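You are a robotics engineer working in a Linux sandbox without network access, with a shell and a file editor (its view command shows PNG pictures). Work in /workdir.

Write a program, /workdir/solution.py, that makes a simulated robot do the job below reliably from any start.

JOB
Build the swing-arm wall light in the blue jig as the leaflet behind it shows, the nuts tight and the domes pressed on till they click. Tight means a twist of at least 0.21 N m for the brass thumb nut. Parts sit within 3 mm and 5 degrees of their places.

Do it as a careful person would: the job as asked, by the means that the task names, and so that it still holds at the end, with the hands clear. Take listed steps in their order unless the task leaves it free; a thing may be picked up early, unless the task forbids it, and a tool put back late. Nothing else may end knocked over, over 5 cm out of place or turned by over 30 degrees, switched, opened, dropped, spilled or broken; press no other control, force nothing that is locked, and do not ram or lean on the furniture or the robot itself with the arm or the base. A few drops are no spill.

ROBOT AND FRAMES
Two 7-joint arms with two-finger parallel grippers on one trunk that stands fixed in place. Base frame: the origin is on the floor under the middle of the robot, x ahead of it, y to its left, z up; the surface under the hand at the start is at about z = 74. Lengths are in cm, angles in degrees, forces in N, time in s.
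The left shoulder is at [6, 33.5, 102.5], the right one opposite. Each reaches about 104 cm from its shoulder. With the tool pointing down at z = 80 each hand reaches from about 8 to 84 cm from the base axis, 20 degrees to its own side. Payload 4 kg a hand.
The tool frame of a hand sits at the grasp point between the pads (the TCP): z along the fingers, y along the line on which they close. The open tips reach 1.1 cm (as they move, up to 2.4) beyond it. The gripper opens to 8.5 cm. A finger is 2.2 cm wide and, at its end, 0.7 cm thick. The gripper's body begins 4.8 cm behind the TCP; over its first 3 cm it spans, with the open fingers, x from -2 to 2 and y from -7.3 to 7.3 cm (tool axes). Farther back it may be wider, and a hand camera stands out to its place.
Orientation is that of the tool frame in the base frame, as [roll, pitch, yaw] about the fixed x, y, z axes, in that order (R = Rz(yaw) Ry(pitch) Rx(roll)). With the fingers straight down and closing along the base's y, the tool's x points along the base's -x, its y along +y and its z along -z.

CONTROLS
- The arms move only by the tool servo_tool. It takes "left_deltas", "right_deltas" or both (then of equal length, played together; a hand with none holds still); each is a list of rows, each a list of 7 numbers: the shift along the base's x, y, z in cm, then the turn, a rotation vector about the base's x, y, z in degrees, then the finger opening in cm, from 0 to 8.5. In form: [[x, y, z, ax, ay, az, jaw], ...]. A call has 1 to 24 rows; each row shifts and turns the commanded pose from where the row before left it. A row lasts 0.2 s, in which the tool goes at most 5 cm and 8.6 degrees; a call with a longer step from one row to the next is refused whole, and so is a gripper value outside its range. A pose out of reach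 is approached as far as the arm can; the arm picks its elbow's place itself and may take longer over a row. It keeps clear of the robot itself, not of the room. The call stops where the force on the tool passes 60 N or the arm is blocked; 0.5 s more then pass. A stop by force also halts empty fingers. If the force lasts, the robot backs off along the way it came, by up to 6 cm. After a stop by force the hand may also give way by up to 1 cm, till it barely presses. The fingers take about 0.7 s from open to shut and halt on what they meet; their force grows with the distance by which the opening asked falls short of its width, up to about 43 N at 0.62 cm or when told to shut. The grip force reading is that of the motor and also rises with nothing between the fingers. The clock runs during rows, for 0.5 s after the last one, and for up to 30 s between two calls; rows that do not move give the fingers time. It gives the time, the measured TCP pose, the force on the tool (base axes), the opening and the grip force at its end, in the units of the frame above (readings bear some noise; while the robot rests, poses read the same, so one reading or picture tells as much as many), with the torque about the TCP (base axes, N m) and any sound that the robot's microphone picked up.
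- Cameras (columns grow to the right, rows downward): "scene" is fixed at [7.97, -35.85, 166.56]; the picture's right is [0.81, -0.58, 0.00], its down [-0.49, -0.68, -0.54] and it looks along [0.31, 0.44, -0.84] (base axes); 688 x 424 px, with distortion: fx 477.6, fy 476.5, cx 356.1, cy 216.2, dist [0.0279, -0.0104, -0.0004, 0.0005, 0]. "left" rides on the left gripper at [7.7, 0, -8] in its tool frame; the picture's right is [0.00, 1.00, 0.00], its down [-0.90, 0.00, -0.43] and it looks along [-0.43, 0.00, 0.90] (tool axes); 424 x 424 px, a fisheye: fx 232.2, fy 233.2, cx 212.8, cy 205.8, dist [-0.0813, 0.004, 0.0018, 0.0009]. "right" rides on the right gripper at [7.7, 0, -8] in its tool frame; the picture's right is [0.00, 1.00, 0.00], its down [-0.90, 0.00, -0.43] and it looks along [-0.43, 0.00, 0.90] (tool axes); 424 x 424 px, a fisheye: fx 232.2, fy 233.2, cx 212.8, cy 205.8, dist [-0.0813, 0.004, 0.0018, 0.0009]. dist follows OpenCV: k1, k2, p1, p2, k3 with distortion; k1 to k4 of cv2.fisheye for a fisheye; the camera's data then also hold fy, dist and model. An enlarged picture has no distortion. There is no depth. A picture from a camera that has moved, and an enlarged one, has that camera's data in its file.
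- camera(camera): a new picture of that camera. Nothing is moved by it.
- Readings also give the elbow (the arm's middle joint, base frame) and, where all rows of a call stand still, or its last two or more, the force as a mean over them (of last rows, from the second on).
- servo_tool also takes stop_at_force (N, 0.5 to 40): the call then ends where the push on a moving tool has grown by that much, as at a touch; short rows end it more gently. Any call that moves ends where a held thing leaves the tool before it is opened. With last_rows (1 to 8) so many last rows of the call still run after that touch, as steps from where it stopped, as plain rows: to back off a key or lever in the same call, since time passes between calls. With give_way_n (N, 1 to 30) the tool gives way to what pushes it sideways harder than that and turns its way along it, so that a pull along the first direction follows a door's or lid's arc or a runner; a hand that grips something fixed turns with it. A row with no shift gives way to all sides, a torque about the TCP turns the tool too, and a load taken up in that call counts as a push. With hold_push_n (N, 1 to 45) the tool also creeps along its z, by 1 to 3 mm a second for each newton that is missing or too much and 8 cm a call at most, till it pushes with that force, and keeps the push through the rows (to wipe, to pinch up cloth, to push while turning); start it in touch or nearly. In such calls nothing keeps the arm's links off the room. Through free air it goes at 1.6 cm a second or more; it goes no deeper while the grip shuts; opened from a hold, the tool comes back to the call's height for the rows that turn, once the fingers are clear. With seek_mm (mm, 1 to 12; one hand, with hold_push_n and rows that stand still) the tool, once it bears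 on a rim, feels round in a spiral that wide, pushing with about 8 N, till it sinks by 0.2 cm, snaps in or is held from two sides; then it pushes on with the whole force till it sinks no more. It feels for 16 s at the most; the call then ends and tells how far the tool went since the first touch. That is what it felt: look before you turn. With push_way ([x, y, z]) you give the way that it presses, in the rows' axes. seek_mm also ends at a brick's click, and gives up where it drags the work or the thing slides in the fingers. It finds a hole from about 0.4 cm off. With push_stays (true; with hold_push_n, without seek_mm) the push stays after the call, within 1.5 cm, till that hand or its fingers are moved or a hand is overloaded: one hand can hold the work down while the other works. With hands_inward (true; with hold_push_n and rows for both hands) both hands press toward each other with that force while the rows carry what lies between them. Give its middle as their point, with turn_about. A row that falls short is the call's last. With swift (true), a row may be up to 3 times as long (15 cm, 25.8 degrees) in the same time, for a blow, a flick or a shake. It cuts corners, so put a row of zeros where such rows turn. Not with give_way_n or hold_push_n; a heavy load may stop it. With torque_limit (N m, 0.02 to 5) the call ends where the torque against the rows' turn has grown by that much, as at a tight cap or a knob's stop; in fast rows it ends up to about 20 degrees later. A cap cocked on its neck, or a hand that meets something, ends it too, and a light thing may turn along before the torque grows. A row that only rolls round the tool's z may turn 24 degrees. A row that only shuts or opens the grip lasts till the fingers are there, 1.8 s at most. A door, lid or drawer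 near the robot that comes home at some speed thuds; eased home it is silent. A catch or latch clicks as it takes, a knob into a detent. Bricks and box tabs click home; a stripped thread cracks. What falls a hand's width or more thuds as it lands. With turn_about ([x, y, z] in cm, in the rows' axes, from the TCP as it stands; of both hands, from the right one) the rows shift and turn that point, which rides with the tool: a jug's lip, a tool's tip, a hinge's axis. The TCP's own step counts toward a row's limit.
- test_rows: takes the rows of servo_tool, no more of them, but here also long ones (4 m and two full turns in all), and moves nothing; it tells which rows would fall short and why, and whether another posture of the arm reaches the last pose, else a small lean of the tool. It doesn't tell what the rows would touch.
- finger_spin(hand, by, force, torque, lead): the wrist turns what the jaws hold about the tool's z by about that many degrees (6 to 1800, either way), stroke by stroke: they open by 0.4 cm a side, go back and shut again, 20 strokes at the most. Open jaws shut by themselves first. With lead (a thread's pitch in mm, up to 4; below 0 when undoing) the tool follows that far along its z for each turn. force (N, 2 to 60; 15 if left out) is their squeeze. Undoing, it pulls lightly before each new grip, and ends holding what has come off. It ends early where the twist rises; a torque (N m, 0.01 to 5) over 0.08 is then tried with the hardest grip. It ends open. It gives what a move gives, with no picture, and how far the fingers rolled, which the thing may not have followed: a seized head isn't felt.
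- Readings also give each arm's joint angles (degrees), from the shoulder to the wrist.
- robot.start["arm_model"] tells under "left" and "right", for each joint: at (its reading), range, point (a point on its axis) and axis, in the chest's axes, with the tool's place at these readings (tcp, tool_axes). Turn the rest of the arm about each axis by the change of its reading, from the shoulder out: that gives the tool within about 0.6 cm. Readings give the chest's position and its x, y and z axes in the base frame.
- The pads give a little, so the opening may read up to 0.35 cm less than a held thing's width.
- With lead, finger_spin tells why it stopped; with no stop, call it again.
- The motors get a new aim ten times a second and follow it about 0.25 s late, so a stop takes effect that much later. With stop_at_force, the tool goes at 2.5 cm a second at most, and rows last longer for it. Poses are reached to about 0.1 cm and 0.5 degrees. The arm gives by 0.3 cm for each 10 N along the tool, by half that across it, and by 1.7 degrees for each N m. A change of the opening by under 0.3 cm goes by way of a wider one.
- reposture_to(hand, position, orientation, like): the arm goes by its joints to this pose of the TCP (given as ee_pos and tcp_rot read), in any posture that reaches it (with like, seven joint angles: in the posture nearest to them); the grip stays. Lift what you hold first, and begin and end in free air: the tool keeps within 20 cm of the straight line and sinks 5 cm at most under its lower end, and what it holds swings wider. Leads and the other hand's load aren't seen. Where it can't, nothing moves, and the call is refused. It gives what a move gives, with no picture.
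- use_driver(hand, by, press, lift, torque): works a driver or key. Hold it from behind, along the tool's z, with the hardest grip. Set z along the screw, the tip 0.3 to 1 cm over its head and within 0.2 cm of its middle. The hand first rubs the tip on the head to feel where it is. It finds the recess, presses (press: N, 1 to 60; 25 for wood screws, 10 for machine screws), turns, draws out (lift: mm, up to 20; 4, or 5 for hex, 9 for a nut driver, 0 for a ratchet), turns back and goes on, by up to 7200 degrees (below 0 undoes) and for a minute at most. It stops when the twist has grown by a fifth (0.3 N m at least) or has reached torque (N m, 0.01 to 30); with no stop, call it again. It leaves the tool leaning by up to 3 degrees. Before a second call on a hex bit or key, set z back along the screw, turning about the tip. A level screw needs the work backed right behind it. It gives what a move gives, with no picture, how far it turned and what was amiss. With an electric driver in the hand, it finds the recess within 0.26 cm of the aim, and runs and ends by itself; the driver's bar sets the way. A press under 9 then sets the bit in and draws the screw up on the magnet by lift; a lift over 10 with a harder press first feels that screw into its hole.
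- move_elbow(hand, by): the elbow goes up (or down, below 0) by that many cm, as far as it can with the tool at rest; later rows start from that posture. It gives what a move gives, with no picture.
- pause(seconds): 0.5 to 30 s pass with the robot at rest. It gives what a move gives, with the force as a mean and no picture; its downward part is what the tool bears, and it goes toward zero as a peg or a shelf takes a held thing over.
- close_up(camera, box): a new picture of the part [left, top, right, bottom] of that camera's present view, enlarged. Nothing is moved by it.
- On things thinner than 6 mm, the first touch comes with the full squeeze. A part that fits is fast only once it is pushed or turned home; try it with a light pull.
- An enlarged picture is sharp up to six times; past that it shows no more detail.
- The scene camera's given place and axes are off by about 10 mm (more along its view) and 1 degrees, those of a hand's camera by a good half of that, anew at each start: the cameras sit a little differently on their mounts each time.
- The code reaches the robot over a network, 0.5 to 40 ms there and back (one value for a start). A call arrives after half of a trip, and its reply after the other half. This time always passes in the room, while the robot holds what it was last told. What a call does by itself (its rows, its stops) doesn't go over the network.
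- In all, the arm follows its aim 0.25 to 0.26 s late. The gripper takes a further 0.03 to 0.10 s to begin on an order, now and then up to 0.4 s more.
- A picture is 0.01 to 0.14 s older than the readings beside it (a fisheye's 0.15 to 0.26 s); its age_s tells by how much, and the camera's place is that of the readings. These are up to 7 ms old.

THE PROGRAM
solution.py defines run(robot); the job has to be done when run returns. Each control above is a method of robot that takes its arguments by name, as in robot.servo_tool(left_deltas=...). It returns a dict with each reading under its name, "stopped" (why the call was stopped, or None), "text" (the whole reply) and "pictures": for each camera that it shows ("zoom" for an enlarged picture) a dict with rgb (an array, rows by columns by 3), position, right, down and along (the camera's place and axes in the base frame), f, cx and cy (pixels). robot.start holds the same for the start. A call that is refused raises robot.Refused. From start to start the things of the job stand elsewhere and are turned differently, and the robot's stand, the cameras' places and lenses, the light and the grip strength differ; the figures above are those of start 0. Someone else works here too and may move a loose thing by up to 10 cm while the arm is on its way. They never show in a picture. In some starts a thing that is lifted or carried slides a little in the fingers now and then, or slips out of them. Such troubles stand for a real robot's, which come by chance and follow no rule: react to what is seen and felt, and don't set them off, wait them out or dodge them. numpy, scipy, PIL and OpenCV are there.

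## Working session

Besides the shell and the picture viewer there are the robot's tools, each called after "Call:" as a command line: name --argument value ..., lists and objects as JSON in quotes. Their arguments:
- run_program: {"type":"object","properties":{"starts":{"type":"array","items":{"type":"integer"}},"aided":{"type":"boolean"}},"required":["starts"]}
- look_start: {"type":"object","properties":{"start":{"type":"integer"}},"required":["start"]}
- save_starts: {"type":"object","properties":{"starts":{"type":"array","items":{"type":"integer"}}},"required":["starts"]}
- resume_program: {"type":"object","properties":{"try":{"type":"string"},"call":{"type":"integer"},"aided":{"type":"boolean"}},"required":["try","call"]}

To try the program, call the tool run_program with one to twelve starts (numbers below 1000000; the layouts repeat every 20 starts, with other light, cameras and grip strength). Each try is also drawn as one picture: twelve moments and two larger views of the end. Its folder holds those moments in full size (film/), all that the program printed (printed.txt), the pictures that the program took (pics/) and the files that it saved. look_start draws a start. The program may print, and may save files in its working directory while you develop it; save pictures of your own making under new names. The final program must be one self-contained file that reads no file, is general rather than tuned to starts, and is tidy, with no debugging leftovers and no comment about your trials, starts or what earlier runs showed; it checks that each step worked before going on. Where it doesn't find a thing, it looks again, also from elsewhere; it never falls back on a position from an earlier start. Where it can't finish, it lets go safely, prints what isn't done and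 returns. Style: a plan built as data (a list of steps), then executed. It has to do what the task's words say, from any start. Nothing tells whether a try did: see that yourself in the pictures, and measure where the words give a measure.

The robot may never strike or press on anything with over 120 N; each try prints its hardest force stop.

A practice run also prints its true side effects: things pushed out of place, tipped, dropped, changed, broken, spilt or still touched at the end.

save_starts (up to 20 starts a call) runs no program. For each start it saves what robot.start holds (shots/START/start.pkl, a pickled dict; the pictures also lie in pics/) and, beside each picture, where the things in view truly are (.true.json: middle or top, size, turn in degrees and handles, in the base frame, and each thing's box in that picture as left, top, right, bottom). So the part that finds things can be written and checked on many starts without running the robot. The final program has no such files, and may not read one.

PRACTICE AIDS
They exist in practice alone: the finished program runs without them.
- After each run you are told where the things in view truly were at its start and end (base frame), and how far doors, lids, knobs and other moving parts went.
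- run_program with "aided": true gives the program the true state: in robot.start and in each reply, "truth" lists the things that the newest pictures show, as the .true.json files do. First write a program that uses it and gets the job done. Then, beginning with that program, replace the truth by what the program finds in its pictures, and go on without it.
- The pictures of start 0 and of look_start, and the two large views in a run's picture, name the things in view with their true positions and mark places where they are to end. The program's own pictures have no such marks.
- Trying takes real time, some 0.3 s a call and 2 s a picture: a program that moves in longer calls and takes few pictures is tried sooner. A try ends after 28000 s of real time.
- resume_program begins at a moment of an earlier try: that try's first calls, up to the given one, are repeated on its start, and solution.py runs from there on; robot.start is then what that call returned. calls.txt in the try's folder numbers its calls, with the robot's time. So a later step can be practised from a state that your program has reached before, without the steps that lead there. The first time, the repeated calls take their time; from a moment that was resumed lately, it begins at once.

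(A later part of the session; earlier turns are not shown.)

Call:
resume_program --try "035_start137" --call 616 --aided true

```text
start 137: the program ran to its end; ended at 1393 s after 69 calls; force stops 0; side effects: none; picture: runs/037_start137/film.png
truly, at the start (base frame, cm): short twin-rod arm middle [50.3, 31.0, 76.1], turned -180.0 degrees; short twin-rod arm middle [50.3, -22.0, 76.1], turned -180.0 degrees; black wall bracket middle [50.7, 39.5, 78.0], turned -90.0 degrees; black lamp head middle [45.2, -35.4, 76.6], turned -117.0 degrees; flat-sided brass pivot middle [40.0, 38.8, 78.3], turned -8.0 degrees; red friction washer middle [37.0, 23.0, 76.6], turned -90.0 degrees; flat-sided brass pivot middle [31.7, 30.7, 77.8], turned 33.0 degrees; red friction washer middle [37.0, 15.7, 76.6], turned -90.0 degrees; flat-sided brass pivot middle [43.7, 8.4, 78.3], turned -90.0 degrees; red friction washer middle [37.0, 8.4, 76.6], turned -90.0 degrees; brass thumb nut middle [38.3, 0.2, 75.8], turned -167.0 degrees; brass dome middle [43.5, 0.6, 76.3], turned -90.0 degrees; brass thumb nut middle [36.7, -6.7, 75.8], turned -90.0 degrees; brass dome middle [43.5, -6.7, 76.3], turned -90.0 degrees; brass thumb nut middle [36.7, -14.0, 75.8], turned -90.0 degrees; brass dome middle [43.5, -14.0, 76.3], turned -90.0 degrees
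truly, at the end (base frame, cm): short twin-rod arm middle [55.8, 13.0, 79.4], turned 115.0 degrees; short twin-rod arm middle [55.7, -3.7, 81.6], turned -115.0 degrees; black wall bracket middle [54.9, 21.7, 81.6], turned -91.0 degrees; black lamp head middle [56.4, -12.6, 79.4], turned -90.0 degrees; flat-sided brass pivot middle [51.7, 21.8, 81.0], turned -93.0 degrees; flat-sided brass pivot middle [59.6, 4.6, 81.0], turned -93.0 degrees; flat-sided brass pivot middle [51.6, -12.6, 81.0], turned -93.0 degrees; red friction washer middle [51.5, -12.6, 80.5], turned -89.0 degrees; brass thumb nut middle [51.7, 21.8, 83.1], turned 177.0 degrees; brass dome middle [43.5, 0.6, 76.3], turned -90.0 degrees; brass thumb nut middle [59.6, 4.6, 83.1], turned -108.0 degrees; brass dome middle [43.5, -6.7, 76.3], turned -90.0 degrees; brass thumb nut middle [51.6, -12.6, 83.1], turned -105.0 degrees; brass dome middle [43.5, -14.0, 76.3], turned -90.0 degrees; blue pivot jig middle [56.4, 4.5, 78.6], turned -90.0 degrees; swing light kit board middle [49.5, 4.5, 76.0], turned -90.0 degrees
middle left push 41.3 before [nut, pivot] [-108.0, -93.0] twist 0.34@[-108.0, -93.0] 0.35@[-108.0, -93.0] 0.38@[-108.0, -93.0] 0.37@[-108.0, -93.0] 0.37@[-108.0, -93.0] 0.33@[-108.0, -93.0] 0.27@[-108.0, -93.0] 0.36@[-108.0, -93.0] after [-108.0, -93.0]
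left left push 39.8 before [nut, pivot] [178.0, -93.0] twist 0.33@[178.0, -93.0] 0.38@[178.0, -93.0] 0.37@[178.0, -93.0] 0.40@[177.0, -93.0] 0.35@[177.0, -93.0] 0.36@[177.0, -93.0] 0.36@[177.0, -93.0] 0.34@[177.0, -93.0] after [177.0, -93.0]
right right push 41.7 before [nut, pivot] [-105.0, -93.0] twist 0.38@[-105.0, -92.0] 0.36@[-105.0, -93.0] 0.39@[-105.0, -93.0] 0.39@[-105.0, -93.0] 0.30@[-105.0, -93.0] 0.36@[-105.0, -93.0] 0.38@[-105.0, -93.0] 0.41@[-105.0, -93.0] after [-105.0, -93.0]
real time 107 s, cpu 1 s, 500 views
```

```bash
cd /workdir; cp dev/final_035.py solution.py; cmp solution.py runs/035_start130/solution.py && echo restored
```

```text
restored
```

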